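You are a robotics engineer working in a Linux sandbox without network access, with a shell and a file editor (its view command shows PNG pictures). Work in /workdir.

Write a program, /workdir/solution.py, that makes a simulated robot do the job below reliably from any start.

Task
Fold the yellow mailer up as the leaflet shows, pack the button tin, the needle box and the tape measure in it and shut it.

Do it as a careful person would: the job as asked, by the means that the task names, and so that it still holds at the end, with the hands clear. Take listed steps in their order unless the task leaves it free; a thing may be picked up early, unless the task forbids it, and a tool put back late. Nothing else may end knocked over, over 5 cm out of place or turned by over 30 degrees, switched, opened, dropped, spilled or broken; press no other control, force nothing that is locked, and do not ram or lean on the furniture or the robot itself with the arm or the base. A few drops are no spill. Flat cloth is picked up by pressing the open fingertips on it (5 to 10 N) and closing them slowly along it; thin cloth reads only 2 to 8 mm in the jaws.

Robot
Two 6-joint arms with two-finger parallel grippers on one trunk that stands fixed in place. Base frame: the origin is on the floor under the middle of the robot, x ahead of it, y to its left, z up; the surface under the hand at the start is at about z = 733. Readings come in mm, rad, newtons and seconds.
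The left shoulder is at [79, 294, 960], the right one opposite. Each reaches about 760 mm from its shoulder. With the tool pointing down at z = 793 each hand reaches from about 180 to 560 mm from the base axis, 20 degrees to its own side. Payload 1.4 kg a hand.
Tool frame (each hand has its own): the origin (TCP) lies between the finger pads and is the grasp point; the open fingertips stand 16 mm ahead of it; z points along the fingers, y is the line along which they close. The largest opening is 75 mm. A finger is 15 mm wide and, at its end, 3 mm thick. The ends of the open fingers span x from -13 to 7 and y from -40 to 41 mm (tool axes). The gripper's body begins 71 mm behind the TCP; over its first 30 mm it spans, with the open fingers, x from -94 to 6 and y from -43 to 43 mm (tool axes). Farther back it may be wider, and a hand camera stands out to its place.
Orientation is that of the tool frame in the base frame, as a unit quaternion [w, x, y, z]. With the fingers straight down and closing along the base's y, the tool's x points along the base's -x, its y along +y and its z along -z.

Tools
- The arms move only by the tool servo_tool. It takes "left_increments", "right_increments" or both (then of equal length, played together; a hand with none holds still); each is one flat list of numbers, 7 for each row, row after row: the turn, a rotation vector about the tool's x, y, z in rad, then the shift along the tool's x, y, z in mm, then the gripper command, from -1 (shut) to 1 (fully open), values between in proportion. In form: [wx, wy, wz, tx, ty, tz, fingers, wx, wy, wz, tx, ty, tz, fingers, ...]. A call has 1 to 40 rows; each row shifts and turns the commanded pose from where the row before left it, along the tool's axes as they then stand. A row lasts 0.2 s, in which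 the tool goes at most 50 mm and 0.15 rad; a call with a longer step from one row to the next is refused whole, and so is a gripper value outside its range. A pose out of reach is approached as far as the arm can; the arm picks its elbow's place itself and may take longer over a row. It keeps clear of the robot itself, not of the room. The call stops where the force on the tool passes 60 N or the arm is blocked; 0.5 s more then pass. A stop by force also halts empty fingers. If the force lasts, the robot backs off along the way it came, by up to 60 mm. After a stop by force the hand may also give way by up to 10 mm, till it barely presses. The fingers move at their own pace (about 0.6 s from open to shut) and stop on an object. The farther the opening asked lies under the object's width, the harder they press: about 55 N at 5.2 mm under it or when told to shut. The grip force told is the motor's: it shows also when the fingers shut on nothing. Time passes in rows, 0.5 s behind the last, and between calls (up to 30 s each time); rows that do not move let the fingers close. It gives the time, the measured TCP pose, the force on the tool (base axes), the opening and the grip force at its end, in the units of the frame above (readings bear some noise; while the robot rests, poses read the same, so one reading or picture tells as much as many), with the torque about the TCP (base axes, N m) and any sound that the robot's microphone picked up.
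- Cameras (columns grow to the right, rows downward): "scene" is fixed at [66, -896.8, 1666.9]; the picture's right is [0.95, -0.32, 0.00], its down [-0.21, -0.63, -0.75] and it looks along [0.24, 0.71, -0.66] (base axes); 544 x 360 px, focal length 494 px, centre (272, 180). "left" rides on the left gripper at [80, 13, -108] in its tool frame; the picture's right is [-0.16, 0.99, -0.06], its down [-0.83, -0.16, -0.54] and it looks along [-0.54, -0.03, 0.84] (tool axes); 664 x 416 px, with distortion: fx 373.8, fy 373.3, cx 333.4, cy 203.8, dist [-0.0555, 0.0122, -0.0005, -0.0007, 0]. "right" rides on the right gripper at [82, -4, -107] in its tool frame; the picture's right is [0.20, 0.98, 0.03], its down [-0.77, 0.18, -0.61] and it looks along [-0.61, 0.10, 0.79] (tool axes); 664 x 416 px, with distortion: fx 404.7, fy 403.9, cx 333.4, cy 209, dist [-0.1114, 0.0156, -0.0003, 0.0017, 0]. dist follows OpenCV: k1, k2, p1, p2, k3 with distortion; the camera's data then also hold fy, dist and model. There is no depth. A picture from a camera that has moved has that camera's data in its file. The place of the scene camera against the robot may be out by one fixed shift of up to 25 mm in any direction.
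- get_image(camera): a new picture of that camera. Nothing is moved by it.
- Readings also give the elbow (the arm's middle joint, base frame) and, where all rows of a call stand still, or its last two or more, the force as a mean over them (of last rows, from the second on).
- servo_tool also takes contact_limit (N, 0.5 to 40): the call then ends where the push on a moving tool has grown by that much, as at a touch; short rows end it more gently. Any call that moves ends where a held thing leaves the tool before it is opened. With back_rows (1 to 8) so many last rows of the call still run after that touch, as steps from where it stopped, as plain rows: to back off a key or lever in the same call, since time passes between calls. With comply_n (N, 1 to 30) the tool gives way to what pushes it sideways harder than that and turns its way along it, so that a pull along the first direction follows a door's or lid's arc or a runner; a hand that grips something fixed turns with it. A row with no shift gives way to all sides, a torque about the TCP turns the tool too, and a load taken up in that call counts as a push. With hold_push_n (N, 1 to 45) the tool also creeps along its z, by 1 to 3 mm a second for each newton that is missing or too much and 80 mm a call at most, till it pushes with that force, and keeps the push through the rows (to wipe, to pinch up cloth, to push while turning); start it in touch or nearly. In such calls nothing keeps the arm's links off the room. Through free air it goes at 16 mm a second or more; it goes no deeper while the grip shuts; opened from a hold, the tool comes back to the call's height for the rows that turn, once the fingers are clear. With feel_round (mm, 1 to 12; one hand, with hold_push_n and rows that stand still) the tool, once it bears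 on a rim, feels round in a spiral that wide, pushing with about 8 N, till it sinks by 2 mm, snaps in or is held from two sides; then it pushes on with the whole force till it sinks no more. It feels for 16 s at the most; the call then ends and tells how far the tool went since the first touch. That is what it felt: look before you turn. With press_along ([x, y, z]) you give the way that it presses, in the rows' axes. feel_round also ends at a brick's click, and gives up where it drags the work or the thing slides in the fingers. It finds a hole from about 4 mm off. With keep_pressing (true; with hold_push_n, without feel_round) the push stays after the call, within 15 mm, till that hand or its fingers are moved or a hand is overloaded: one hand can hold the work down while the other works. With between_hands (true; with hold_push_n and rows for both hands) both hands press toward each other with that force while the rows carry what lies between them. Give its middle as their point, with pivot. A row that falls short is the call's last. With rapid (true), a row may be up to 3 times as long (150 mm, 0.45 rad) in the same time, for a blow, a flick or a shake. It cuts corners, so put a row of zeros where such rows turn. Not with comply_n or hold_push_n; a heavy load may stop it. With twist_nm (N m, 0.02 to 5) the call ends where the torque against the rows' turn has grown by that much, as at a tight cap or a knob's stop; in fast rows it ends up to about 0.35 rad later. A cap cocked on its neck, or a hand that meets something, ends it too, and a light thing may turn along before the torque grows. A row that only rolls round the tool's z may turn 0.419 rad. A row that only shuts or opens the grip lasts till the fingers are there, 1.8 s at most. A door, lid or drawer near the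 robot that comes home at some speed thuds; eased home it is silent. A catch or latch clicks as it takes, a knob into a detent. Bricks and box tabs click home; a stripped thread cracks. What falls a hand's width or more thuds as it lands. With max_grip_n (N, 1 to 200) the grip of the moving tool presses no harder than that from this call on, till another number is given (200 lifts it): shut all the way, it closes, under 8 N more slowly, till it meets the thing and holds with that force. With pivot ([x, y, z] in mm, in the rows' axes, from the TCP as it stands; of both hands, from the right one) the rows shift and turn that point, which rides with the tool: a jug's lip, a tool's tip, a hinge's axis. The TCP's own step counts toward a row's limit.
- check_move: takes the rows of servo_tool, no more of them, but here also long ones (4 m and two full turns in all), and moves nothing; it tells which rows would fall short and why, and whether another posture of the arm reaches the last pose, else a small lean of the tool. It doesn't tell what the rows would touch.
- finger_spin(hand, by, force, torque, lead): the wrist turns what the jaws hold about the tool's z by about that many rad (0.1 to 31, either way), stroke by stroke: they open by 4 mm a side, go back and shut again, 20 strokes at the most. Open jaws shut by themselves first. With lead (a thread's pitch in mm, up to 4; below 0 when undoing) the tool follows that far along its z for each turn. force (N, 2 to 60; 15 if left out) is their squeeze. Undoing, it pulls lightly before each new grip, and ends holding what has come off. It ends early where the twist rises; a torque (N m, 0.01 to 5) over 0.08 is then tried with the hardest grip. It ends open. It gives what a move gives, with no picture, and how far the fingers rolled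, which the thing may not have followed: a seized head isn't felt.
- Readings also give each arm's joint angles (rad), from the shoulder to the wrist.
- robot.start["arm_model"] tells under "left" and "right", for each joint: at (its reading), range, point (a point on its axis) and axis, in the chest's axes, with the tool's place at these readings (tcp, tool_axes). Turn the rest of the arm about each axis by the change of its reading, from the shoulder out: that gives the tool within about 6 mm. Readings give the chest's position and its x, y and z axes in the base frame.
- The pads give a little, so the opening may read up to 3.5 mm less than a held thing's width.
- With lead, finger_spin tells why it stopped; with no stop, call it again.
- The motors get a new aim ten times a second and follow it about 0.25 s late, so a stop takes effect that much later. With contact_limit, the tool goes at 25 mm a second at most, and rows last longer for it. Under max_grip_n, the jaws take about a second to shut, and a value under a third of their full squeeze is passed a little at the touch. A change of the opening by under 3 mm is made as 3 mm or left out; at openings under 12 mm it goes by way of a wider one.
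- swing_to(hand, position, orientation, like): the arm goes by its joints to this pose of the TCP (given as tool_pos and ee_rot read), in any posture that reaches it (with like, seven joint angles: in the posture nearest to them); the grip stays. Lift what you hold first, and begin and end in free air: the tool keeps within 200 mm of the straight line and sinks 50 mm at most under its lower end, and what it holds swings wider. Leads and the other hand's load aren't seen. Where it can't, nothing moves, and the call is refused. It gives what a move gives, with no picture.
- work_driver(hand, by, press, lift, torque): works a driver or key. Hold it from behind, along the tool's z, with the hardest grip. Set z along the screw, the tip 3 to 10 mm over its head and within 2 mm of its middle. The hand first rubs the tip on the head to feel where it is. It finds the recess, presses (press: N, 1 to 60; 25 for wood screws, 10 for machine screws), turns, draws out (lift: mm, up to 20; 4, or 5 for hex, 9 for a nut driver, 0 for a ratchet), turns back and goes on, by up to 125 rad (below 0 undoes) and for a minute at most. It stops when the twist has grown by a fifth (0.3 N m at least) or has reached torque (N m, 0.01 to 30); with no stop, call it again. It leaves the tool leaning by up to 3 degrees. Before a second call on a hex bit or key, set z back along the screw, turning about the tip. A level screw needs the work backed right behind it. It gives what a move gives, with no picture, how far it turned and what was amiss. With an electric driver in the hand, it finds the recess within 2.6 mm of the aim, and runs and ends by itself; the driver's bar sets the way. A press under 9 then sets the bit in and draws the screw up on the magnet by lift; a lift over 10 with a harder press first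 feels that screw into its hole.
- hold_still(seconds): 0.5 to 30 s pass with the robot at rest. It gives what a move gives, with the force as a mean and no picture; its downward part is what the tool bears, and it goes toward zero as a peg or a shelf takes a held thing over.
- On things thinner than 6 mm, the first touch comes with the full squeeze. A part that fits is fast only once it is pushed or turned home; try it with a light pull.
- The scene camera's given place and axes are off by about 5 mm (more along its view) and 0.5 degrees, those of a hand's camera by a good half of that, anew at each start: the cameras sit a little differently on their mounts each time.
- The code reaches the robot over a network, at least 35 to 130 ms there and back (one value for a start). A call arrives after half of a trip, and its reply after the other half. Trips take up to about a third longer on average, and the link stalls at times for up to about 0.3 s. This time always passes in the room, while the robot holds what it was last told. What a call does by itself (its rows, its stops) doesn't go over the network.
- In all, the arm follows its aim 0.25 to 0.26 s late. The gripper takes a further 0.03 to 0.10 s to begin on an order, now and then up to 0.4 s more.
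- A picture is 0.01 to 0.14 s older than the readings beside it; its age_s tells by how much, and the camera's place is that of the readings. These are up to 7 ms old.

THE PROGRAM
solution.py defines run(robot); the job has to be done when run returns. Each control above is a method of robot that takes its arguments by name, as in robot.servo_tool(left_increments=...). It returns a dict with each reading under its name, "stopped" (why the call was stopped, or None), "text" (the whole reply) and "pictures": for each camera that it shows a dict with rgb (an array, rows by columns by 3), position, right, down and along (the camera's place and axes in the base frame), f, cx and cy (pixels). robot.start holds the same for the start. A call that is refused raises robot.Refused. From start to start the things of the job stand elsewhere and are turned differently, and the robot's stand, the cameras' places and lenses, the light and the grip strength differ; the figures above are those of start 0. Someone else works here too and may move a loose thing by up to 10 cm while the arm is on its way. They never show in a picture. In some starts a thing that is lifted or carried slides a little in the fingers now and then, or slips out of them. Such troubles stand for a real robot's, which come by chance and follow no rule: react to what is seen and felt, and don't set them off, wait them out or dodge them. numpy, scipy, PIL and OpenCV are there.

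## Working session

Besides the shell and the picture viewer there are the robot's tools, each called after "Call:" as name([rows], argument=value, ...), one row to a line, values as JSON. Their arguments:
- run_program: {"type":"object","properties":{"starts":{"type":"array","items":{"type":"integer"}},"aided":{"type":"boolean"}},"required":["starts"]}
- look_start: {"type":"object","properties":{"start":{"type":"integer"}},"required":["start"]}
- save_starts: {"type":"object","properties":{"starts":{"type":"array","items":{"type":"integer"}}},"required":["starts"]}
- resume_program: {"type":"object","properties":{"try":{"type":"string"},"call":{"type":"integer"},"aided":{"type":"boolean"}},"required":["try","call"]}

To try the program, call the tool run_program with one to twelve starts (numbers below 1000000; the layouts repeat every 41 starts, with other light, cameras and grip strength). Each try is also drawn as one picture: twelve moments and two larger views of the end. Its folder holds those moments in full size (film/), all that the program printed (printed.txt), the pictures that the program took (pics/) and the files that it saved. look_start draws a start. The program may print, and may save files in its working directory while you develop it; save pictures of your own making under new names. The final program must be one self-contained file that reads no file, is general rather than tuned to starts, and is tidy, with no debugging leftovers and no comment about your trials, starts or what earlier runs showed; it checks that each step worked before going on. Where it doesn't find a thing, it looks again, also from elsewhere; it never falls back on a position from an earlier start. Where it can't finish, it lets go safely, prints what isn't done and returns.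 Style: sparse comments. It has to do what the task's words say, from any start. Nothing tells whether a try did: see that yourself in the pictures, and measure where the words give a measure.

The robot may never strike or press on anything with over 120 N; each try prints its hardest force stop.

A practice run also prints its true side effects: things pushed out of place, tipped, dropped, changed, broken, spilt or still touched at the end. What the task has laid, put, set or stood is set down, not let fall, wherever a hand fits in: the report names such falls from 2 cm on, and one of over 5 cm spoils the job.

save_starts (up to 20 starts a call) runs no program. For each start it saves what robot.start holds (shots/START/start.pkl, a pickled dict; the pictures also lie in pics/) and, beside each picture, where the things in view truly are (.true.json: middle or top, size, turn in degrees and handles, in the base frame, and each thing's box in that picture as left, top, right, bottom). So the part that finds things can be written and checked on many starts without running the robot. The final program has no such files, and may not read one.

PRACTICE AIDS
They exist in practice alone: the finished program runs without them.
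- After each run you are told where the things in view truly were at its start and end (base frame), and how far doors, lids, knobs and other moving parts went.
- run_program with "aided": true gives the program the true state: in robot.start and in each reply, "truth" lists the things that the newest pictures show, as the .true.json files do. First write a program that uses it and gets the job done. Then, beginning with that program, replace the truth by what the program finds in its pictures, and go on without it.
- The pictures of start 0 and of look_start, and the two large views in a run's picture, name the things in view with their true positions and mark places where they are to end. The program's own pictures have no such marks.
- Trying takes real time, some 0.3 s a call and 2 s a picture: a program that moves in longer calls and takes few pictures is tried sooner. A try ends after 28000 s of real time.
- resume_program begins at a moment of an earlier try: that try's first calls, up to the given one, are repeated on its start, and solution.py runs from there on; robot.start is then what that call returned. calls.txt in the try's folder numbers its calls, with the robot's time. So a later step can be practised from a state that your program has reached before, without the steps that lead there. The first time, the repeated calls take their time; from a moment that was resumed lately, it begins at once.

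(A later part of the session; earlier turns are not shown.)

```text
truly, at the start (base frame, mm): yellow mailer middle [466.0, -28.0, 731.0], turned -158.0 degrees; button tin middle [292.0, 313.0, 742.0], turned -30.0 degrees; yellow mailer inside top [467.0, -31.0, 733.0], turned -158.0 degrees; needle box middle [324.0, -347.0, 740.0], turned 170.0 degrees; tape measure middle [476.0, 232.0, 738.0], turned 135.0 degrees; yellow mailer right wall top middle [320.0, -85.0, 731.0], turned to 0.0 degrees (shut 90.0, open 0.0); yellow mailer right inner wall middle [292.0, -97.0, 731.0], turned to 0.0 degrees (shut 90.0, open 0.0); yellow mailer right outer wall middle [348.0, -74.0, 731.0], turned to -0.0 degrees (shut 90.0, open 0.0); yellow mailer right back ear middle [385.0, -151.0, 731.0], turned to 0.0 degrees (shut 90.0, open 0.0); yellow mailer right front ear middle [322.0, 7.0, 731.0], turned to -0.0 degrees (shut 90.0, open 0.0); yellow mailer right lid wing middle [430.0, -228.0, 731.0], turned to 0.0 degrees (shut 90.0, open 0.0); yellow mailer back wall middle [498.0, -108.0, 731.0], turned to -0.0 degrees (shut 90.0, open 0.0); yellow mailer front wall middle [434.0, 53.0, 731.0], turned to 0.0 degrees (shut 90.0, open 0.0); yellow mailer lid middle [529.0, -187.0, 731.0], turned to -0.0 degrees (shut 90.0, open 0.0); yellow mailer tuck flap middle [559.0, -262.0, 731.0], turned to -0.0 degrees (shut 90.0, open 0.0); yellow mailer left outer wall middle [583.0, 19.0, 731.0], turned to -0.0 degrees (shut 90.0, open 0.0)
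truly, at the end (base frame, mm): yellow mailer middle [415.0, 1.0, 731.0], turned -88.0 degrees; yellow mailer right wall top middle [419.0, -95.0, 786.0], turned to 92.4 degrees (shut 90.0, open 0.0); yellow mailer left wall top middle [412.0, 96.0, 786.0], turned to 92.9 degrees (shut 90.0, open 0.0); yellow mailer right outer wall middle [420.0, -98.0, 759.0], turned to 89.5 degrees (shut 90.0, open 0.0); yellow mailer right lid wing middle [419.0, -87.0, 764.0], turned to 88.9 degrees (shut 90.0, open 0.0); yellow mailer right inner wall middle [419.0, -91.0, 759.0], turned to 86.8 degrees (shut 90.0, open 0.0); yellow mailer left outer wall middle [411.0, 99.0, 759.0], turned to 89.5 degrees (shut 90.0, open 0.0); yellow mailer left lid wing middle [412.0, 88.0, 764.0], turned to 88.9 degrees (shut 90.0, open 0.0); yellow mailer left inner wall middle [412.0, 92.0, 759.0], turned to 86.3 degrees (shut 90.0, open 0.0); yellow mailer lid middle [416.0, 1.0, 784.0], turned to 91.1 degrees (shut 90.0, open 0.0); yellow mailer front wall middle [356.0, -2.0, 758.0], turned to 89.2 degrees (shut 90.0, open 0.0); yellow mailer tuck flap middle [359.0, -2.0, 757.0], turned to 88.4 degrees (shut 90.0, open 0.0); yellow mailer back wall middle [474.0, 3.0, 759.0], turned to 91.2 degrees (shut 90.0, open 0.0)
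truly, parts that move: yellow mailer right wall top turns from 90 (shut) to 0 (open) degrees: 0 at the start, 0 to 99.7 on the way, 92.4 at the end; yellow mailer right inner wall turns from 90 (shut) to 0 (open) degrees: 0 at the start, 0 to 109.9 on the way, 86.8 at the end; yellow mailer right outer wall turns from 90 (shut) to 0 (open) degrees: -0 at the start, -0 to 91 on the way, 89.5 at the end; yellow mailer right back ear turns from 90 (shut) to 0 (open) degrees: 0 at the start, 0 to 149 on the way, 89.5 at the end; yellow mailer right front ear turns from 90 (shut) to 0 (open) degrees: -0 at the start, -27.9 to 154.7 on the way, 89.5 at the end; yellow mailer right lid wing turns from 90 (shut) to 0 (open) degrees: 0 at the start, 0 to 149.9 on the way, 88.9 at the end; yellow mailer back wall turns from 90 (shut) to 0 (open) degrees: -0 at the start, -0 to 91.4 on the way, 91.2 at the end; yellow mailer front wall turns from 90 (shut) to 0 (open) degrees: 0 at the start, -0.1 to 146.7 on the way, 89.2 at the end
the mailer is folded, packed and shut

start 134: the program ran to its end; ended at 1418 s after 872 calls; force stops 0; side effects: none; picture: runs/174_start134/film.png
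truly, at the start (base frame, mm): yellow mailer middle [417.0, -107.0, 741.0], turned -125.0 degrees; button tin middle [351.0, -388.0, 751.0], turned 146.0 degrees; yellow mailer inside top [420.0, -109.0, 742.0], turned -125.0 degrees; needle box middle [528.0, 241.0, 749.0], turned 44.0 degrees; tape measure middle [293.0, 161.0, 749.0], turned -6.0 degrees; yellow mailer left front ear middle [417.0, 41.0, 741.0], turned to -0.0 degrees (shut 90.0, open 0.0); yellow mailer front wall middle [346.0, -57.0, 741.0], turned to 0.0 degrees (shut 90.0, open 0.0); yellow mailer right front ear middle [277.0, -156.0, 741.0], turned to -0.0 degrees (shut 90.0, open 0.0); yellow mailer right outer wall middle [344.0, -210.0, 741.0], turned to -0.0 degrees (shut 90.0, open 0.0); yellow mailer right wall top middle [326.0, -235.0, 741.0], turned to 0.0 degrees (shut 90.0, open 0.0); yellow mailer left outer wall middle [489.0, -4.0, 741.0], turned to -0.0 degrees (shut 90.0, open 0.0); yellow mailer right inner wall middle [309.0, -260.0, 741.0], turned to 0.0 degrees (shut 90.0, open 0.0); yellow mailer left wall top middle [507.0, 22.0, 741.0], turned to 0.0 degrees (shut 90.0, open 0.0); yellow mailer left inner wall middle [525.0, 46.0, 741.0], turned to 0.0 degrees (shut 90.0, open 0.0); yellow mailer right back ear middle [417.0, -255.0, 741.0], turned to 0.0 degrees (shut 90.0, open 0.0); yellow mailer back wall middle [487.0, -157.0, 741.0], turned to -0.0 degrees (shut 90.0, open 0.0)
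truly, at the end (base frame, mm): yellow mailer middle [406.0, 4.0, 741.0], turned -86.0 degrees; yellow mailer left wall top middle [399.0, 99.0, 796.0], turned to 92.7 degrees (shut 90.0, open 0.0); yellow mailer right wall top middle [413.0, -91.0, 796.0], turned to 92.7 degrees (shut 90.0, open 0.0); yellow mailer left outer wall middle [398.0, 102.0, 769.0], turned to 89.5 degrees (shut 90.0, open 0.0); yellow mailer left inner wall middle [399.0, 95.0, 768.0], turned to 86.5 degrees (shut 90.0, open 0.0); yellow mailer right outer wall middle [413.0, -94.0, 769.0], turned to 89.5 degrees (shut 90.0, open 0.0); yellow mailer right lid wing middle [412.0, -83.0, 773.0], turned to 88.9 degrees (shut 90.0, open 0.0); yellow mailer right inner wall middle [413.0, -87.0, 768.0], turned to 86.6 degrees (shut 90.0, open 0.0); yellow mailer lid middle [406.0, 4.0, 793.0], turned to 91.1 degrees (shut 90.0, open 0.0); yellow mailer front wall middle [347.0, 0.0, 768.0], turned to 89.2 degrees (shut 90.0, open 0.0); yellow mailer tuck flap middle [350.0, 0.0, 767.0], turned to 88.5 degrees (shut 90.0, open 0.0); yellow mailer back wall middle [464.0, 9.0, 768.0], turned to 91.3 degrees (shut 90.0, open 0.0)
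truly, parts that move: yellow mailer left front ear turns from 90 (shut) to 0 (open) degrees: -0 at the start, -22.3 to 160.6 on the way, 89.5 at the end; yellow mailer front wall turns from 90 (shut) to 0 (open) degrees: 0 at the start, 0 to 144.2 on the way, 89.2 at the end; yellow mailer right front ear turns from 90 (shut) to 0 (open) degrees: -0 at the start, -22.3 to 160.7 on the way, 89.5 at the end; yellow mailer right outer wall turns from 90 (shut) to 0 (open) degrees: -0 at the start, -0 to 90.6 on the way, 89.5 at the end; yellow mailer right wall top turns from 90 (shut) to 0 (open) degrees: 0 at the start, 0 to 99.1 on the way, 92.7 at the end; yellow mailer left outer wall turns from 90 (shut) to 0 (open) degrees: -0 at the start, -0 to 90.5 on the way, 89.5 at the end; yellow mailer right inner wall turns from 90 (shut) to 0 (open) degrees: 0 at the start, 0 to 106.6 on the way, 86.6 at the end; yellow mailer left wall top turns from 90 (shut) to 0 (open) degrees: 0 at the start, 0 to 99.7 on the way, 92.7 at the end
the mailer is folded, packed and shut

start 135: the program ran to its end; ended at 1699 s after 1054 calls; force stops 0; side effects: none; picture: runs/174_start135/film.png
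truly, at the start (base frame, mm): yellow mailer middle [499.0, 86.0, 732.0], turned 155.0 degrees; button tin middle [461.0, -224.0, 742.0], turned 86.0 degrees; yellow mailer inside top [497.0, 83.0, 734.0], turned 155.0 degrees; needle box middle [349.0, 367.0, 741.0], turned -175.0 degrees; tape measure middle [507.0, 291.0, 740.0], turned 138.0 degrees; yellow mailer right lid wing middle [330.0, -26.0, 732.0], turned to 0.0 degrees (shut 90.0, open 0.0); yellow mailer right front ear middle [424.0, 214.0, 732.0], turned to -0.0 degrees (shut 90.0, open 0.0); yellow mailer right inner wall middle [329.0, 164.0, 732.0], turned to 0.0 degrees (shut 90.0, open 0.0); yellow mailer right wall top middle [356.0, 152.0, 732.0], turned to 0.0 degrees (shut 90.0, open 0.0); yellow mailer right outer wall middle [384.0, 139.0, 732.0], turned to -0.0 degrees (shut 90.0, open 0.0); yellow mailer right back ear middle [354.0, 59.0, 732.0], turned to 0.0 degrees (shut 90.0, open 0.0); yellow mailer tuck flap middle [394.0, -143.0, 732.0], turned to -0.0 degrees (shut 90.0, open 0.0); yellow mailer lid middle [428.0, -70.0, 732.0], turned to -0.0 degrees (shut 90.0, open 0.0); yellow mailer back wall middle [463.0, 8.0, 732.0], turned to -0.0 degrees (shut 90.0, open 0.0); yellow mailer front wall middle [535.0, 165.0, 732.0], turned to 0.0 degrees (shut 90.0, open 0.0); yellow mailer left lid wing middle [525.0, -115.0, 732.0], turned to 0.0 degrees (shut 90.0, open 0.0)
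truly, at the end (base frame, mm): yellow mailer middle [343.0, -54.0, 732.0], turned -85.0 degrees; yellow mailer right wall top middle [352.0, -149.0, 787.0], turned to 92.6 degrees (shut 90.0, open 0.0); yellow mailer left wall top middle [334.0, 40.0, 787.0], turned to 93.6 degrees (shut 90.0, open 0.0); yellow mailer right lid wing middle [351.0, -141.0, 765.0], turned to 88.9 degrees (shut 90.0, open 0.0); yellow mailer right outer wall middle [352.0, -153.0, 760.0], turned to 89.5 degrees (shut 90.0, open 0.0); yellow mailer right inner wall middle [352.0, -145.0, 760.0], turned to 86.7 degrees (shut 90.0, open 0.0); yellow mailer left outer wall middle [334.0, 44.0, 760.0], turned to 89.5 degrees (shut 90.0, open 0.0); yellow mailer left lid wing middle [335.0, 33.0, 765.0], turned to 88.8 degrees (shut 90.0, open 0.0); yellow mailer left inner wall middle [335.0, 37.0, 760.0], turned to 85.6 degrees (shut 90.0, open 0.0); yellow mailer lid middle [343.0, -54.0, 785.0], turned to 90.8 degrees (shut 90.0, open 0.0); yellow mailer front wall middle [284.0, -60.0, 759.0], turned to 89.1 degrees (shut 90.0, open 0.0); yellow mailer tuck flap middle [287.0, -60.0, 759.0], turned to 88.8 degrees (shut 90.0, open 0.0); yellow mailer back wall middle [401.0, -49.0, 760.0], turned to 91.3 degrees (shut 90.0, open 0.0)
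truly, parts that move: yellow mailer right lid wing turns from 90 (shut) to 0 (open) degrees: 0 at the start, 0 to 148.2 on the way, 88.9 at the end; yellow mailer right front ear turns from 90 (shut) to 0 (open) degrees: -0 at the start, -22.6 to 157.6 on the way, 89.5 at the end; yellow mailer right inner wall turns from 90 (shut) to 0 (open) degrees: 0 at the start, 0 to 107.4 on the way, 86.7 at the end; yellow mailer right wall top turns from 90 (shut) to 0 (open) degrees: 0 at the start, 0 to 99.5 on the way, 92.6 at the end; yellow mailer right outer wall turns from 90 (shut) to 0 (open) degrees: -0 at the start, -0 to 90.6 on the way, 89.5 at the end; yellow mailer right back ear turns from 90 (shut) to 0 (open) degrees: 0 at the start, 0 to 145.5 on the way, 89.5 at the end; yellow mailer tuck flap turns from 90 (shut) to 0 (open) degrees: -0 at the start, -1 to 133.7 on the way, 88.8 at the end; yellow mailer lid turns from 90 (shut) to 0 (open) degrees: -0 at the start, -1.8 to 91 on the way, 90.8 at the end
trouble: the mailer is not as expected
the mailer is folded, packed and shut

start 136: the program ran to its end; ended at 1481 s after 903 calls; force stops 0; side effects: none; picture: runs/174_start136/film.png
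truly, at the start (base frame, mm): yellow mailer middle [421.0, -17.0, 739.0], turned -89.0 degrees; button tin middle [678.0, -290.0, 748.0], turned -78.0 degrees; yellow mailer inside top [425.0, -17.0, 740.0], turned -89.0 degrees; needle box middle [534.0, 245.0, 747.0], turned -121.0 degrees; tape measure middle [425.0, 371.0, 747.0], turned 58.0 degrees; yellow mailer left inner wall middle [417.0, 170.0, 739.0], turned to 0.0 degrees (shut 90.0, open 0.0); yellow mailer left wall top middle [417.0, 139.0, 739.0], turned to 0.0 degrees (shut 90.0, open 0.0); yellow mailer left front ear middle [333.0, 101.0, 739.0], turned to -0.0 degrees (shut 90.0, open 0.0); yellow mailer left outer wall middle [418.0, 109.0, 739.0], turned to -0.0 degrees (shut 90.0, open 0.0); yellow mailer left back ear middle [503.0, 106.0, 739.0], turned to 0.0 degrees (shut 90.0, open 0.0); yellow mailer front wall middle [335.0, -20.0, 739.0], turned to 0.0 degrees (shut 90.0, open 0.0); yellow mailer left lid wing middle [591.0, 94.0, 739.0], turned to 0.0 degrees (shut 90.0, open 0.0); yellow mailer back wall middle [508.0, -15.0, 739.0], turned to -0.0 degrees (shut 90.0, open 0.0); yellow mailer right inner wall middle [426.0, -204.0, 739.0], turned to 0.0 degrees (shut 90.0, open 0.0); yellow mailer lid middle [593.0, -13.0, 739.0], turned to -0.0 degrees (shut 90.0, open 0.0); yellow mailer right front ear middle [339.0, -140.0, 739.0], turned to -0.0 degrees (shut 90.0, open 0.0)
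truly, at the end (base frame, mm): yellow mailer middle [392.0, -5.0, 739.0], turned -89.0 degrees; yellow mailer left wall top middle [389.0, 90.0, 794.0], turned to 92.8 degrees (shut 90.0, open 0.0); yellow mailer right wall top middle [394.0, -101.0, 794.0], turned to 92.1 degrees (shut 90.0, open 0.0); yellow mailer left outer wall middle [389.0, 93.0, 766.0], turned to 89.5 degrees (shut 90.0, open 0.0); yellow mailer left lid wing middle [389.0, 82.0, 771.0], turned to 88.9 degrees (shut 90.0, open 0.0); yellow mailer right outer wall middle [394.0, -104.0, 766.0], turned to 89.5 degrees (shut 90.0, open 0.0); yellow mailer left inner wall middle [389.0, 86.0, 766.0], turned to 86.5 degrees (shut 90.0, open 0.0); yellow mailer right lid wing middle [394.0, -92.0, 771.0], turned to 90.4 degrees (shut 90.0, open 0.0); yellow mailer right inner wall middle [394.0, -97.0, 766.0], turned to 87.2 degrees (shut 90.0, open 0.0); yellow mailer lid middle [392.0, -5.0, 791.0], turned to 91.0 degrees (shut 90.0, open 0.0); yellow mailer front wall middle [332.0, -7.0, 766.0], turned to 89.2 degrees (shut 90.0, open 0.0); yellow mailer tuck flap middle [335.0, -7.0, 765.0], turned to 88.5 degrees (shut 90.0, open 0.0); yellow mailer back wall middle [450.0, -4.0, 766.0], turned to 91.3 degrees (shut 90.0, open 0.0)
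truly, parts that move: yellow mailer left inner wall turns from 90 (shut) to 0 (open) degrees: 0 at the start, 0 to 109.5 on the way, 86.5 at the end; yellow mailer left wall top turns from 90 (shut) to 0 (open) degrees: 0 at the start, 0 to 99.4 on the way, 92.8 at the end; yellow mailer left front ear turns from 90 (shut) to 0 (open) degrees: -0 at the start, -28.2 to 160.2 on the way, 89.5 at the end; yellow mailer left outer wall turns from 90 (shut) to 0 (open) degrees: -0 at the start, -0 to 90.6 on the way, 89.5 at the end; yellow mailer left back ear turns from 90 (shut) to 0 (open) degrees: 0 at the start, 0 to 154.4 on the way, 89.5 at the end; yellow mailer front wall turns from 90 (shut) to 0 (open) degrees: 0 at the start, 0 to 146.9 on the way, 89.2 at the end; yellow mailer left lid wing turns from 90 (shut) to 0 (open) degrees: 0 at the start, -1.2 to 149.1 on the way, 88.9 at the end; yellow mailer back wall turns from 90 (shut) to 0 (open) degrees: -0 at the start, -0 to 91.4 on the way, 91.3 at the end
the mailer is folded, packed and shut

start 137: the program ran to its end; ended at 1589 s after 1004 calls; force stops 0; side effects: none; picture: runs/174_start137/film.png
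truly, at the start (base frame, mm): yellow mailer middle [377.0, -113.0, 728.0], turned -62.0 degrees; button tin middle [341.0, 353.0, 738.0], turned 83.0 degrees; yellow mailer inside top [380.0, -111.0, 729.0], turned -62.0 degrees; needle box middle [455.0, -392.0, 736.0], turned -46.0 degrees; tape measure middle [304.0, 159.0, 736.0], turned -10.0 degrees; yellow mailer left inner wall middle [288.0, 52.0, 728.0], turned to 0.0 degrees (shut 90.0, open 0.0); yellow mailer left wall top middle [303.0, 26.0, 728.0], turned to 0.0 degrees (shut 90.0, open 0.0); yellow mailer left back ear middle [395.0, 34.0, 728.0], turned to 0.0 degrees (shut 90.0, open 0.0); yellow mailer left outer wall middle [317.0, -2.0, 728.0], turned to -0.0 degrees (shut 90.0, open 0.0); yellow mailer left lid wing middle [478.0, 64.0, 728.0], turned to 0.0 degrees (shut 90.0, open 0.0); yellow mailer front wall middle [301.0, -153.0, 728.0], turned to 0.0 degrees (shut 90.0, open 0.0); yellow mailer left front ear middle [244.0, -46.0, 728.0], turned to -0.0 degrees (shut 90.0, open 0.0); yellow mailer right front ear middle [359.0, -260.0, 728.0], turned to -0.0 degrees (shut 90.0, open 0.0); yellow mailer back wall middle [453.0, -72.0, 728.0], turned to -0.0 degrees (shut 90.0, open 0.0); yellow mailer right outer wall middle [436.0, -224.0, 728.0], turned to -0.0 degrees (shut 90.0, open 0.0); yellow mailer lid middle [528.0, -32.0, 728.0], turned to -0.0 degrees (shut 90.0, open 0.0)
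truly, at the end (base frame, mm): yellow mailer middle [389.0, -33.0, 728.0], turned -85.0 degrees; button tin middle [417.0, 22.0, 741.0], turned -59.0 degrees; yellow mailer inside top [393.0, -33.0, 729.0], turned -85.0 degrees; needle box middle [409.0, -33.0, 739.0], turned 6.0 degrees; tape measure middle [428.0, -85.0, 739.0], turned -36.0 degrees; yellow mailer left lid wing middle [386.0, 55.0, 815.0], turned to 87.1 degrees (shut 90.0, open 0.0); yellow mailer right lid wing middle [402.0, -120.0, 815.0], turned to 88.0 degrees (shut 90.0, open 0.0); yellow mailer left wall top middle [380.0, 62.0, 783.0], turned to 93.7 degrees (shut 90.0, open 0.0); yellow mailer right wall top middle [398.0, -128.0, 783.0], turned to 91.7 degrees (shut 90.0, open 0.0); yellow mailer tuck flap middle [353.0, -37.0, 858.0], turned to 80.8 degrees (shut 90.0, open 0.0); yellow mailer left outer wall middle [380.0, 65.0, 756.0], turned to 89.5 degrees (shut 90.0, open 0.0); yellow mailer right outer wall middle [399.0, -131.0, 756.0], turned to 89.5 degrees (shut 90.0, open 0.0); yellow mailer left inner wall middle [381.0, 58.0, 755.0], turned to 85.6 degrees (shut 90.0, open 0.0); yellow mailer lid middle [410.0, -31.0, 827.0], turned to 38.8 degrees (shut 90.0, open 0.0); yellow mailer front wall middle [331.0, -39.0, 755.0], turned to 90.1 degrees (shut 90.0, open 0.0); yellow mailer back wall middle [447.0, -28.0, 755.0], turned to 91.2 degrees (shut 90.0, open 0.0)
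truly, parts that move: yellow mailer left inner wall turns from 90 (shut) to 0 (open) degrees: 0 at the start, 0 to 105.2 on the way, 85.6 at the end; yellow mailer left wall top turns from 90 (shut) to 0 (open) degrees: 0 at the start, 0 to 99.8 on the way, 93.7 at the end; yellow mailer left back ear turns from 90 (shut) to 0 (open) degrees: 0 at the start, 0 to 151.1 on the way, 89.5 at the end; yellow mailer left outer wall turns from 90 (shut) to 0 (open) degrees: -0 at the start, -0 to 90.5 on the way, 89.5 at the end; yellow mailer left lid wing turns from 90 (shut) to 0 (open) degrees: 0 at the start, -0.5 to 148.9 on the way, 87.1 at the end; yellow mailer front wall turns from 90 (shut) to 0 (open) degrees: 0 at the start, 0 to 146.6 on the way, 90.1 at the end; yellow mailer left front ear turns from 90 (shut) to 0 (open) degrees: -0 at the start, -27.9 to 157.5 on the way, 89.5 at the end; yellow mailer right front ear turns from 90 (shut) to 0 (open) degrees: -0 at the start, -27.9 to 155.2 on the way, 89.5 at the end
trouble: the mailer is not as expected
trouble: the mailer is not as expected
trouble: the mailer is not as expected
not done: shutting the lid

start 138: the program ran to its end; ended at 1505 s after 988 calls; force stops 0; side effects: none; picture: runs/174_start138/film.png
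truly, at the start (base frame, mm): yellow mailer middle [480.0, -60.0, 731.0], turned -39.0 degrees; button tin middle [432.0, 272.0, 741.0], turned -89.0 degrees; yellow mailer inside top [482.0, -56.0, 733.0], turned -39.0 degrees; needle box middle [445.0, 187.0, 739.0], turned -163.0 degrees; tape measure middle [501.0, -347.0, 740.0], turned 117.0 degrees; yellow mailer left inner wall middle [333.0, 57.0, 731.0], turned to 0.0 degrees (shut 90.0, open 0.0); yellow mailer left wall top middle [357.0, 38.0, 731.0], turned to 0.0 degrees (shut 90.0, open 0.0); yellow mailer left outer wall middle [381.0, 19.0, 731.0], turned to -0.0 degrees (shut 90.0, open 0.0); yellow mailer left back ear middle [438.0, 82.0, 731.0], turned to 0.0 degrees (shut 90.0, open 0.0); yellow mailer left front ear middle [332.0, -51.0, 731.0], turned to -0.0 degrees (shut 90.0, open 0.0); yellow mailer left lid wing middle [504.0, 142.0, 731.0], turned to 0.0 degrees (shut 90.0, open 0.0); yellow mailer back wall middle [534.0, 8.0, 731.0], turned to -0.0 degrees (shut 90.0, open 0.0); yellow mailer front wall middle [426.0, -127.0, 731.0], turned to 0.0 degrees (shut 90.0, open 0.0); yellow mailer lid middle [587.0, 75.0, 731.0], turned to -0.0 degrees (shut 90.0, open 0.0); yellow mailer tuck flap middle [637.0, 138.0, 731.0], turned to -0.0 degrees (shut 90.0, open 0.0); yellow mailer right back ear middle [627.0, -68.0, 731.0], turned to 0.0 degrees (shut 90.0, open 0.0)
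truly, at the end (base frame, mm): yellow mailer middle [387.0, -34.0, 731.0], turned -78.0 degrees; button tin middle [408.0, 26.0, 744.0], turned -162.0 degrees; yellow mailer inside top [391.0, -33.0, 733.0], turned -78.0 degrees; needle box middle [388.0, -41.0, 742.0], turned -169.0 degrees; tape measure middle [432.0, -85.0, 743.0], turned -137.0 degrees; yellow mailer right lid wing middle [410.0, -117.0, 819.0], turned to 92.5 degrees (shut 90.0, open 0.0); yellow mailer left lid wing middle [373.0, 53.0, 819.0], turned to 88.2 degrees (shut 90.0, open 0.0); yellow mailer tuck flap middle [350.0, -42.0, 866.0], turned to 70.7 degrees (shut 90.0, open 0.0); yellow mailer right wall top middle [407.0, -127.0, 786.0], turned to 92.4 degrees (shut 90.0, open 0.0); yellow mailer left wall top middle [367.0, 59.0, 786.0], turned to 92.8 degrees (shut 90.0, open 0.0); yellow mailer right outer wall middle [408.0, -130.0, 759.0], turned to 89.5 degrees (shut 90.0, open 0.0); yellow mailer left outer wall middle [366.0, 63.0, 759.0], turned to 89.5 degrees (shut 90.0, open 0.0); yellow mailer left inner wall middle [368.0, 56.0, 759.0], turned to 86.4 degrees (shut 90.0, open 0.0); yellow mailer lid middle [408.0, -29.0, 830.0], turned to 38.6 degrees (shut 90.0, open 0.0); yellow mailer front wall middle [329.0, -46.0, 759.0], turned to 89.8 degrees (shut 90.0, open 0.0); yellow mailer back wall middle [444.0, -21.0, 759.0], turned to 91.2 degrees (shut 90.0, open 0.0)
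truly, parts that move: yellow mailer left inner wall turns from 90 (shut) to 0 (open) degrees: 0 at the start, 0 to 101 on the way, 86.4 at the end; yellow mailer left wall top turns from 90 (shut) to 0 (open) degrees: 0 at the start, 0 to 99.7 on the way, 92.8 at the end; yellow mailer left outer wall turns from 90 (shut) to 0 (open) degrees: -0 at the start, -0 to 90.5 on the way, 89.5 at the end; yellow mailer left back ear turns from 90 (shut) to 0 (open) degrees: 0 at the start, 0 to 156.2 on the way, 89.5 at the end; yellow mailer left front ear turns from 90 (shut) to 0 (open) degrees: -0 at the start, -27.9 to 157.1 on the way, 89.5 at the end; yellow mailer left lid wing turns from 90 (shut) to 0 (open) degrees: 0 at the start, -1 to 151.5 on the way, 88.2 at the end; yellow mailer back wall turns from 90 (shut) to 0 (open) degrees: -0 at the start, -0 to 91.4 on the way, 91.2 at the end; yellow mailer front wall turns from 90 (shut) to 0 (open) degrees: 0 at the start, 0 to 146.5 on the way, 89.8 at the end
trouble: the mailer is not as expected
trouble: the mailer is not as expected
trouble: the mailer is not as expected
not done: shutting the lid

start 139: the program ran to its end; ended at 1436 s after 926 calls; force stops 0; side effects: none; picture: runs/174_start139/film.png
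truly, at the start (base frame, mm): yellow mailer middle [401.0, 119.0, 726.0], turned -173.0 degrees; button tin middle [295.0, -216.0, 737.0], turned 38.0 degrees; yellow mailer inside top [402.0, 115.0, 728.0], turned -173.0 degrees; needle box middle [409.0, 359.0, 735.0], turned -145.0 degrees; tape measure middle [287.0, 324.0, 734.0], turned 53.0 degrees; yellow mailer right back ear middle [292.0, 19.0, 726.0], turned to 0.0 degrees (shut 90.0, open 0.0); yellow mailer right lid wing middle [317.0, -66.0, 726.0], turned to 0.0 degrees (shut 90.0, open 0.0); yellow mailer right outer wall middle [276.0, 103.0, 726.0], turned to -0.0 degrees (shut 90.0, open 0.0); yellow mailer right wall top middle [245.0, 98.0, 726.0], turned to 0.0 degrees (shut 90.0, open 0.0); yellow mailer right inner wall middle [215.0, 95.0, 726.0], turned to 0.0 degrees (shut 90.0, open 0.0); yellow mailer back wall middle [412.0, 33.0, 726.0], turned to -0.0 degrees (shut 90.0, open 0.0); yellow mailer lid middle [423.0, -51.0, 726.0], turned to -0.0 degrees (shut 90.0, open 0.0); yellow mailer front wall middle [390.0, 204.0, 726.0], turned to 0.0 degrees (shut 90.0, open 0.0); yellow mailer tuck flap middle [434.0, -132.0, 726.0], turned to -0.0 degrees (shut 90.0, open 0.0); yellow mailer right front ear middle [270.0, 188.0, 726.0], turned to -0.0 degrees (shut 90.0, open 0.0); yellow mailer left front ear middle [510.0, 219.0, 726.0], turned to -0.0 degrees (shut 90.0, open 0.0)
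truly, at the end (base frame, mm): yellow mailer middle [417.0, -4.0, 726.0], turned -83.0 degrees; yellow mailer left wall top middle [406.0, 91.0, 781.0], turned to 93.6 degrees (shut 90.0, open 0.0); yellow mailer right wall top middle [428.0, -98.0, 781.0], turned to 92.8 degrees (shut 90.0, open 0.0); yellow mailer left outer wall middle [405.0, 94.0, 754.0], turned to 89.5 degrees (shut 90.0, open 0.0); yellow mailer left lid wing middle [406.0, 83.0, 759.0], turned to 89.4 degrees (shut 90.0, open 0.0); yellow mailer left inner wall middle [406.0, 87.0, 754.0], turned to 85.6 degrees (shut 90.0, open 0.0); yellow mailer right outer wall middle [429.0, -102.0, 754.0], turned to 89.5 degrees (shut 90.0, open 0.0); yellow mailer right lid wing middle [427.0, -91.0, 759.0], turned to 88.9 degrees (shut 90.0, open 0.0); yellow mailer right inner wall middle [428.0, -95.0, 754.0], turned to 86.5 degrees (shut 90.0, open 0.0); yellow mailer lid middle [417.0, -4.0, 779.0], turned to 91.0 degrees (shut 90.0, open 0.0); yellow mailer front wall middle [358.0, -11.0, 754.0], turned to 89.1 degrees (shut 90.0, open 0.0); yellow mailer tuck flap middle [361.0, -11.0, 753.0], turned to 88.6 degrees (shut 90.0, open 0.0); yellow mailer back wall middle [475.0, 3.0, 754.0], turned to 91.3 degrees (shut 90.0, open 0.0); leaflet middle [755.0, 65.0, 858.0], turned -85.0 degrees
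truly, parts that move: yellow mailer right back ear turns from 90 (shut) to 0 (open) degrees: 0 at the start, 0 to 150.2 on the way, 89.5 at the end; yellow mailer right lid wing turns from 90 (shut) to 0 (open) degrees: 0 at the start, 0 to 151.2 on the way, 88.9 at the end; yellow mailer right outer wall turns from 90 (shut) to 0 (open) degrees: -0 at the start, -0 to 90.5 on the way, 89.5 at the end; yellow mailer right wall top turns from 90 (shut) to 0 (open) degrees: 0 at the start, 0 to 99.5 on the way, 92.8 at the end; yellow mailer right inner wall turns from 90 (shut) to 0 (open) degrees: 0 at the start, 0 to 109.4 on the way, 86.5 at the end; yellow mailer back wall turns from 90 (shut) to 0 (open) degrees: -0 at the start, -0 to 91.4 on the way, 91.3 at the end; yellow mailer lid turns from 90 (shut) to 0 (open) degrees: -0 at the start, -1.6 to 91 on the way, 91 at the end; yellow mailer front wall turns from 90 (shut) to 0 (open) degrees: 0 at the start, 0 to 146 on the way, 89.1 at the end
the mailer is folded, packed and shut

start 140: the program ran to its end; ended at 1468 s after 901 calls; force stops 0; side effects: none; picture: runs/174_start140/film.png
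truly, at the start (base frame, mm): yellow mailer middle [451.0, 70.0, 723.0], turned -163.0 degrees; button tin middle [537.0, 300.0, 733.0], turned -60.0 degrees; yellow mailer inside top [452.0, 66.0, 725.0], turned -163.0 degrees; needle box middle [421.0, -296.0, 731.0], turned -134.0 degrees; tape measure middle [348.0, 230.0, 732.0], turned -120.0 degrees; yellow mailer right back ear middle [359.0, -46.0, 723.0], turned to 0.0 degrees (shut 90.0, open 0.0); yellow mailer right front ear middle [311.0, 117.0, 723.0], turned to -0.0 degrees (shut 90.0, open 0.0); yellow mailer right lid wing middle [398.0, -126.0, 723.0], turned to 0.0 degrees (shut 90.0, open 0.0); yellow mailer front wall middle [426.0, 153.0, 723.0], turned to 0.0 degrees (shut 90.0, open 0.0); yellow mailer right inner wall middle [272.0, 16.0, 723.0], turned to -0.0 degrees (shut 90.0, open 0.0); yellow mailer right wall top middle [301.0, 25.0, 723.0], turned to -0.0 degrees (shut 90.0, open 0.0); yellow mailer right outer wall middle [330.0, 34.0, 723.0], turned to -0.0 degrees (shut 90.0, open 0.0); yellow mailer lid middle [500.0, -94.0, 723.0], turned to -0.0 degrees (shut 90.0, open 0.0); yellow mailer back wall middle [476.0, -13.0, 723.0], turned to -0.0 degrees (shut 90.0, open 0.0); yellow mailer left front ear middle [543.0, 186.0, 723.0], turned to -0.0 degrees (shut 90.0, open 0.0); yellow mailer tuck flap middle [523.0, -172.0, 723.0], turned to -0.0 degrees (shut 90.0, open 0.0)
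truly, at the end (base frame, mm): yellow mailer middle [401.0, 5.0, 723.0], turned -87.0 degrees; yellow mailer left wall top middle [396.0, 100.0, 778.0], turned to 93.5 degrees (shut 90.0, open 0.0); yellow mailer right wall top middle [407.0, -90.0, 778.0], turned to 92.4 degrees (shut 90.0, open 0.0); yellow mailer left outer wall middle [396.0, 104.0, 751.0], turned to 89.5 degrees (shut 90.0, open 0.0); yellow mailer right outer wall middle [407.0, -93.0, 751.0], turned to 89.5 degrees (shut 90.0, open 0.0); yellow mailer right lid wing middle [406.0, -82.0, 756.0], turned to 88.9 degrees (shut 90.0, open 0.0); yellow mailer left inner wall middle [396.0, 96.0, 751.0], turned to 85.8 degrees (shut 90.0, open 0.0); yellow mailer right inner wall middle [407.0, -86.0, 751.0], turned to 86.9 degrees (shut 90.0, open 0.0); yellow mailer lid middle [402.0, 5.0, 776.0], turned to 91.1 degrees (shut 90.0, open 0.0); yellow mailer front wall middle [342.0, 2.0, 751.0], turned to 89.2 degrees (shut 90.0, open 0.0); yellow mailer back wall middle [460.0, 8.0, 751.0], turned to 91.2 degrees (shut 90.0, open 0.0)
truly, parts that move: yellow mailer right back ear turns from 90 (shut) to 0 (open) degrees: 0 at the start, 0 to 152.2 on the way, 89.5 at the end; yellow mailer right front ear turns from 90 (shut) to 0 (open) degrees: -0 at the start, -27.2 to 153.6 on the way, 89.5 at the end; yellow mailer right lid wing turns from 90 (shut) to 0 (open) degrees: 0 at the start, 0 to 150.2 on the way, 88.9 at the end; yellow mailer front wall turns from 90 (shut) to 0 (open) degrees: 0 at the start, 0 to 146 on the way, 89.2 at the end; yellow mailer right inner wall turns from 90 (shut) to 0 (open) degrees: -0 at the start, -0 to 109.4 on the way, 86.9 at the end; yellow mailer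 right wall top turns from 90 (shut) to 0 (open) degrees: -0 at the start, -0 to 99.7 on the way, 92.4 at the end; yellow mailer right outer wall turns from 90 (shut) to 0 (open) degrees: -0 at the start, -0 to 90.5 on the way, 89.5 at the end; yellow mailer lid turns from 90 (shut) to 0 (open) degrees: -0 at the start, -3 to 91.1 on the way, 91.1 at the end
the mailer is folded, packed and shut

start 141: the program ran to its end; ended at 1416 s after 915 calls; force stops 0; side effects: none; picture: runs/174_start141/film.png
truly, at the start (base frame, mm): yellow mailer middle [452.0, 3.0, 730.0], turned -107.0 degrees; button tin middle [613.0, 144.0, 741.0], turned -12.0 degrees; yellow mailer inside top [456.0, 1.0, 731.0], turned -107.0 degrees; needle box middle [499.0, 286.0, 738.0], turned 114.0 degrees; tape measure middle [441.0, -313.0, 737.0], turned -79.0 degrees; yellow mailer right front ear middle [335.0, -88.0, 730.0], turned to -0.0 degrees (shut 90.0, open 0.0); yellow mailer right outer wall middle [415.0, -118.0, 730.0], turned to -0.0 degrees (shut 90.0, open 0.0); yellow mailer right wall top middle [406.0, -147.0, 730.0], turned to 0.0 degrees (shut 90.0, open 0.0); yellow mailer right inner wall middle [397.0, -176.0, 730.0], turned to 0.0 degrees (shut 90.0, open 0.0); yellow mailer front wall middle [369.0, 28.0, 730.0], turned to 0.0 degrees (shut 90.0, open 0.0); yellow mailer right back ear middle [498.0, -138.0, 730.0], turned to 0.0 degrees (shut 90.0, open 0.0); yellow mailer left front ear middle [406.0, 143.0, 730.0], turned to -0.0 degrees (shut 90.0, open 0.0); yellow mailer back wall middle [535.0, -23.0, 730.0], turned to -0.0 degrees (shut 90.0, open 0.0); yellow mailer left outer wall middle [489.0, 123.0, 730.0],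 turned to -0.0 degrees (shut 90.0, open 0.0); yellow mailer left wall top middle [498.0, 153.0, 730.0], turned to 0.0 degrees (shut 90.0, open 0.0); yellow mailer left inner wall middle [507.0, 182.0, 730.0], turned to 0.0 degrees (shut 90.0, open 0.0)
truly, at the end (base frame, mm): yellow mailer middle [412.0, 6.0, 730.0], turned -85.0 degrees; yellow mailer left wall top middle [404.0, 101.0, 785.0], turned to 92.6 degrees (shut 90.0, open 0.0); yellow mailer right wall top middle [419.0, -89.0, 785.0], turned to 93.0 degrees (shut 90.0, open 0.0); yellow mailer left outer wall middle [404.0, 104.0, 758.0], turned to 89.5 degrees (shut 90.0, open 0.0); yellow mailer right outer wall middle [419.0, -92.0, 758.0], turned to 89.5 degrees (shut 90.0, open 0.0); yellow mailer right lid wing middle [418.0, -81.0, 763.0], turned to 88.9 degrees (shut 90.0, open 0.0); yellow mailer left lid wing middle [404.0, 93.0, 763.0], turned to 88.9 degrees (shut 90.0, open 0.0); yellow mailer right inner wall middle [419.0, -85.0, 758.0], turned to 86.3 degrees (shut 90.0, open 0.0); yellow mailer left inner wall middle [404.0, 97.0, 758.0], turned to 86.6 degrees (shut 90.0, open 0.0); yellow mailer lid middle [412.0, 6.0, 783.0], turned to 90.9 degrees (shut 90.0, open 0.0); yellow mailer front wall middle [352.0, 1.0, 757.0], turned to 89.1 degrees (shut 90.0, open 0.0); yellow mailer tuck flap middle [355.0, 2.0, 756.0], turned to 88.6 degrees (shut 90.0, open 0.0); yellow mailer back wall middle [470.0, 11.0, 758.0], turned to 91.4 degrees (shut 90.0, open 0.0)
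truly, parts that move: yellow mailer right front ear turns from 90 (shut) to 0 (open) degrees: -0 at the start, -27.9 to 153.1 on the way, 89.5 at the end; yellow mailer right outer wall turns from 90 (shut) to 0 (open) degrees: -0 at the start, -0 to 90.6 on the way, 89.5 at the end; yellow mailer right wall top turns from 90 (shut) to 0 (open) degrees: 0 at the start, 0 to 99.4 on the way, 93 at the end; yellow mailer right inner wall turns from 90 (shut) to 0 (open) degrees: 0 at the start, 0 to 107.7 on the way, 86.3 at the end; yellow mailer front wall turns from 90 (shut) to 0 (open) degrees: 0 at the start, 0 to 146.4 on the way, 89.1 at the end; yellow mailer right back ear turns from 90 (shut) to 0 (open) degrees: 0 at the start, 0 to 152 on the way, 89.5 at the end; yellow mailer left front ear turns from 90 (shut) to 0 (open) degrees: -0 at the start, -27.9 to 157.6 on the way, 89.5 at the end; yellow mailer back wall turns from 90 (shut) to 0 (open) degrees: -0 at the start, -0 to 91.4 on the way, 91.4 at the end
the mailer is folded, packed and shut
```

```bash
cd /workdir && cat src/lid.py && grep -n "def look" -A32 src/bench.py && grep -n "def perform" -A30 src/job.py; for s in 130 135 137 138 139; do echo $s; ls runs/174_start$s/pics/*.png | xargs -n1 basename | sort -n | tail -36 | sed 's/.png//;s/_left/l/;s/_right/r/' | tr '\n' ' '; echo; done; cat pw.py
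```

```text
# Enough for the tuck to pass the front wall. Bent much farther, it loses its spring.
BEND = 109
ON_LID, ON_TUCK = vec(0, 193, -1.5), vec(0, 261, -1.5)
FLAPS = {'lid': (-2, 96), 'tuck': (45, 95)}


def spot(panel, p, lid=0, tuck=0, wing=0):
    R, t = fold({'back': 90, 'lid': lid, 'tuck': tuck, 'right wing': wing})[panel]
    return R @ p + t, R


class Lid(Pack):
    """Folds the lid's wings and tuck in, and shuts it. The tuck's spring against the front wall keeps it shut."""

    def tuck_grip(self, s, tilt, lid, tuck, push=(0, 0, 0), gap=0, out=0):
        p, _ = spot('tuck', vec(58 + 0.77 * out, 248 + 0.64 * out, 0), lid, tuck)
        return self.pose(s, p, rx(lid + tuck) @ stance(0, 180, tilt), gap, push=rx(lid) @ push)

    def take_tuck(self, s, tilt, force):
        flaps = max(0, self.box['lid']), max(0, self.box['tuck'])
        self.go({s: [self.tuck_grip(s, 53, *flaps, gap=40, out=65), self.tuck_grip(s, tilt, *flaps, gap=40)]})
        if not 0.8 < self.grip(s) < 7:
            raise Trouble('the tuck is not in the fingers')
        self.box['lid'] = 0
        self.go({s: [self.tuck_grip(s, tilt, 0, flaps[1], -push * UP) for push in (0, force)]}, 50)

    def fold_wing(self, s):
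        def pinch(a, gap=0, out=0):
            p, _ = spot('right wing', vec(113 + out, 192 + 0.8 * out, 0), wing=a)
            return self.pose(s, p, (-a, 180 - a, 52), gap)

        def astride(x, gap, force=0, z=122):
            return self.pose(s, (x, 65, z), (0, 180, 55), gap, (0, 1, 0), (-force, 0, 0))

        def braced(force):
            return self.aim(-s).moved(push=self.way(s, force, 0, -7))

        wing, squeeze = HAND[s] + ' wing', 27
        self.posts = BESIDE_LID
        self.centre_tray({wing: (0, 120), 'lid': (-2, 40)})
        self.take_tuck(-s, 53, 7)
        for _ in range(4):
            start = self.box[wing]
            if start < 50:
                self.go({s: [pinch(start, 40, 55), pinch(start, 40)]})
                if 0.8 < self.grip(s) < 7:
                    self.go({s: [pinch(a) for a in np.linspace(start, 115, 8)]})
                    self.rig.wait(3)
                    self.go({s: [pinch(a) for a in (100, 85, 70)]})
                    start = 65
                self.let_go(s)
            if start >= 50:
                self.go({s: [astride(150, 40, z=166), astride(118, 39)]})
                self.go({s: [astride(104, 38, 1), astride(92, 37, 3), astride(55, 35, 3), astride(45, squeeze, 1)],
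                         -s: [braced(force) for force in (1, 3, 3, 1)]}, 40)
                self.rig.wait(5)
                self.go({s: [astride(48, 48), astride(55, 70), astride(120, 70), astride(150, 70, z=166)],
                         -s: braced(0)}, 70)
            self.park(s)
            self.look([s], {wing: (0, 120)})
            if self.box[wing] > 81:
                return self.let_go(-s)
            if self.box[wing] > 68:
                squeeze = max(14, squeeze - (88 - self.box[wing]))
        raise Trouble('the %s does not stay in' % wing)

    def crease_tuck(self, s):
        """The hand cannot turn far enough by itself, so the mailer rocks back a little for the rest."""
        def twist(a, force):
            lean = rx(-max(0, 0.55 * (a - 58)))
            self.go({s: self.swung(self.tuck_grip(s, 32, 0, a), (0, 60, 0), lean, lean @ (0, force, -4)),
                     -s: self.swung(self.on_front(-s), (0, 60, 0), lean, lean @ (0, -force, 0))}, 50)

        for _ in range(4):
            self.centre_tray({'lid': (-2, 40), 'tuck': (0, 90)})
            if self.box['tuck'] > 48:
                return
            self.take_tuck(s, 32, 2)
            self.clamp_front(-s, 0)
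            for a in np.linspace(self.box['tuck'] + 15, 98, 7):
                twist(a, 1.4 + a / 150)
            self.rig.wait(8)
            twist(80, 1.3)
            twist(57, 0)
            self.let_go(s)
            self.let_go(-s)
            self.box['tuck'] = 55
        raise Trouble('the tuck does not stay folded')

    def on_ridge(self, s, lid, tuck):
        """One fingertip on the tuck and the other on the lid, astride the crease between them."""
        p = spot('tuck', ON_TUCK, lid, tuck)[0]
        _, y, z = spot('lid', ON_LID, lid)[0] - p
        lean = rx(np.clip(np.degrees(np.arctan2(z, y)), 0, 30))
        return self.pose(s, p + 2 * UP, lean @ stance(0, 180, 35), min(np.hypot(y, z), 46), (0, -1, 0))

    def on_lid(self, s, lid, lean=0, gap=66, force=0):
        p = spot('lid', ON_LID, lid)[0]
        return self.pose(s, p + 2 * UP, rx(lean) @ stance(0, 180, 35), gap, (0, 1, 0), (0, 0, -force))

    def behind(self, s, x=0, off=0):
        return self.pose(s, (x, 66.5 + off, 42 + x / 5), (-80, 188, 62))

    def tuck_in(self, s):
        """This hand bends the tuck in and lowers the lid, while the other backs the mailer."""
        def steer(*stages):
            stages = np.array([(self.box['lid'], self.box['tuck']), *stages])
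            steps = [step for a, b in zip(stages, stages[1:])
                     for step in np.linspace(a, b, 2 + int(abs((b - a) / (3, 5)).max()))[1:]]
            self.rig.follow({HAND[s]: [self.on_ridge(s, *step) for step in steps], HAND[-s]: [self.behind(-s)]})
            self.box.update(lid=steps[-1][0], tuck=steps[-1][1])

        self.box['tuck'] = np.clip(self.box['tuck'], 54, 66)
        lid, ajar, entry = max(0, self.box['lid']), max(53, self.box['lid'] + 2), self.behind(-s, 125, 14)
        near, trim = self.on_ridge(s, lid, self.box['tuck']), np.zeros(2)
        self.go({-s: [*self.rig.detour(HAND[-s], entry), self.behind(-s, 0, 12), self.behind(-s, 0, 1)]})
        self.go({s: [*self.rig.detour(HAND[s], near.moved(self.way(s, 120, 0, 22))), near.moved(22 * UP)]})
        self.go({s: near.moved(5 * UP)}, 60)
        self.rig.settle(*HANDS)
        # The lid goes ahead till its spring bears the push; else the fingertip slides up the tuck.
        steer((min(1.05 * lid + 15, 72), 78), (np.clip(lid + 15, 40, 66), 88), (ajar, BEND))
        # The mailer gives way between the hands, so the tuck's angle is corrected before it passes the front wall.
        for stage in (ajar, max(ajar, 60)):
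            for _ in range(3):
                steer((stage, BEND) + trim)
                planned = dict(self.box)
                seen, self.box = self.look(HAND, {'lid': (35, 80), 'tuck': (55, 125)}).state, planned
                if seen['tuck'] < 75:
                    return False
                miss = np.clip((stage + 4 - seen['lid'], 0.8 * (BEND - seen['tuck'])), (-8, -4), (0, 7))
                trim = np.clip(trim + miss, (-12, -4), 13)
                if seen['tuck'] > BEND - 4:
                    break
        steer((68, BEND) + trim, (72, BEND - 6) + trim)
        self.go({s: [self.on_lid(s, 74, 16, 48, 3), self.on_lid(s, 77, 5, force=3)], -s: self.behind(-s)}, 20)
        self.look(HAND, {'lid': (60, 90), 'tuck': (45, 105)})
        return self.box['tuck'] > 85

    def press_lid(self, s):
        self.go({s: [self.on_lid(s, 88, force=4), self.on_lid(s, 90, force=14)]}, 40, rest=3)
        self.rig.wait(6)
        self.go({s: [self.on_lid(s, 88), self.on_lid(s, 88).moved(50 * UP)]}, 60)
        self.box.update(lid=90, tuck=90)

    def lid_is_down(self):
        """Looks along the top of the mailer from both sides."""
        self.go({s: self.rig.detour(HAND[s], self.pose(s, (125, -25, 85), (0, 180, 50), 75)) for s in HAND})
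        self.look(HAND, FLAPS)
        self.park(*HAND)
        return self.box['lid'] > 85.5

    def shut(self, s):
        for _ in range(5):
            self.centre_tray(FLAPS)
            if self.box['lid'] > 80 and self.lid_is_down():
                return
            if self.box['lid'] > 66:
                self.go({s: [self.on_lid(s, 66).moved(self.way(s, x, 0, 25)) for x in (120, 0)]})
                self.press_lid(s)
                continue
            if self.tuck_in(s):
                self.press_lid(s)
            else:
                self.go({s: self.on_lid(s, 77).moved(90 * UP)}, 60)
            self.go({s: self.aim(s).moved(self.way(s, 120, 0, 0)), -s: [self.behind(-s, 0, 12), self.behind(-s, 125, 14)]})
        raise Trouble('the lid does not stay shut')
142:    def look(self, sides, ranges={}, earlier=[]):
143-        """Updates the mailer's place, and the named creases within their ranges, from these hands' cameras."""
144-        views = earlier + self.views(*sides)
145-        fit = self.match(views, self.box, ranges, 4.0)
146-        for state in (self.box, fit.state) if fit.share < 0.72 else ():
147-            def moved(d):
148-                return {**state, **{k: self.box[k] + x for k, x in zip(PLACE, d * (1, 1, 0.6))}}
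149-            shift = climb(lambda d: likeness(views, moved(d), 0), np.zeros(3), (16, 6, 2))
150-            fit = max(fit, self.match(views, moved(shift), ranges, 6.0), key=lambda f: f.met * f.share)
151-        if fit.share < 0.45 or fit.met < 25:
152-            raise Trouble('the mailer is not as expected')
153-        self.box.update({k: fit.state[k] for k in (*PLACE, *ranges)})
154-        return fit
155-
156-    def find_mailer(self, ranges={}):
157:        def look_round():
158-            views = []
159-            for post in range(1, len(self.posts)):
160-                self.park(*HAND, post=post)
161-                views += self.views(*HAND)
162-            self.park(*HAND)
163-            return self.look(HAND, ranges, views)
164-
165-        try:
166-            return look_round()
167-        except Trouble:
168-            views = self.tour(OVERVIEW)
169-            self.box.update(find_blank(views, self.box)[1])
170-            self.box.update({k: v for k, v in self.match(views, self.box, ranges, 10).state.items() if k in PLACE})
171-            return look_round()
172-
173-    def spares_mailer(self, pose):
174-        x, y, z = ((carry(frames(self.box), OWNER, EDGE) - pose.p) @ pose.R).T
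175-        hand = (x < 10) & (x > np.maximum(z - 10, -100)) & (abs(y) < pose.gap / 2 + 6 - z / 3) & (abs(z + 100) < 100)
176-        return not (hand | (abs(np.c_[x - 55, y, z + 137]) < (55, 22, 22)).all(1)).any()
28:    def perform(self, step, *args):
29-        self.rig.chest = CHEST
30-        for _ in range(3):
31-            try:
32-                step(*args)
33-                return True
34-            except Exception as why:
35-                print('trouble:', why)
36-                self.release()
37-        return False
38-
39-
40-def run(robot):
41-    job = Job(robot)
42-    steps = job.steps()
43-    for i, (_, *step) in enumerate(steps):
44-        if not job.perform(*step):
45-            return print('not done:', ', '.join(name for name, *_ in steps[i:]))
46-    print('the mailer is folded, packed and shut')
130
1113r 1114l 1117r 1118l 1125r 1126l 1129r 1130l 1138r 1139l 1142r 1143l 1150r 1151l 1154r 1155l 1172r 1173l 1176r 1177l 1184r 1185l 1189r 1190l 1197r 1198l 1201r 1202l 1209r 1210l 1213r 1214l 1221r 1222l 1225r 1226l 
135
923r 924l 927r 928l 931r 932l 935r 936l 975r 976l 990r 991l 994r 995l 1020r 1021l 1027r 1028l 1036r 1037l 1043r 1044l 1047r 1048l 1080r 1081l 1090r 1091l 1100r 1101l 1109r 1110l 1113r 1114l 1117r 1118l 
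137
844r 845l 848r 849l 852r 853l 892r 893l 901r 902l 911r 912l 927r 928l 931r 932l 961r 962l 970r 971l 979r 980l 986r 987l 1001r 1002l 1005r 1006l 1033r 1034l 1042r 1043l 1051r 1052l 1057r 1058l 
138
806l 824l 829r 830l 833r 834l 858r 859l 862r 863l 867r 868l 871r 872l 910r 911l 917r 918l 933r 934l 937r 938l 968r 969l 972r 973l 980r 981l 996r 997l 1000r 1001l 1033r 1034l 1040r 1041l 
139
796l 799r 802r 803l 806r 807l 825r 830r 831l 834r 835l 853l 858r 859l 862r 863l 888r 889l 892r 893l 896r 897l 900r 901l 940r 941l 951r 952l 964r 965l 977r 978l 981r 982l 985r 986l 
# pw.py cols scale RUN:call ... -> pics/m.png
import sys,glob
from mont import mont
def pic(run,n):
    run='runs/'+run
    calls=[int(l.split()[0]) for l in open(run+'/calls.txt') if 'get_image' in l];pics=sorted(glob.glob(run+'/pics/*.png'),key=lambda f:int(f.split('/')[-1].split('_')[0]))
    return dict(zip(calls[::-1],pics[::-1]))[int(n)]
mont([pic(*a.split(':')) for a in sys.argv[3:]],'pics/m.png',int(sys.argv[1]),float(sys.argv[2]))
```

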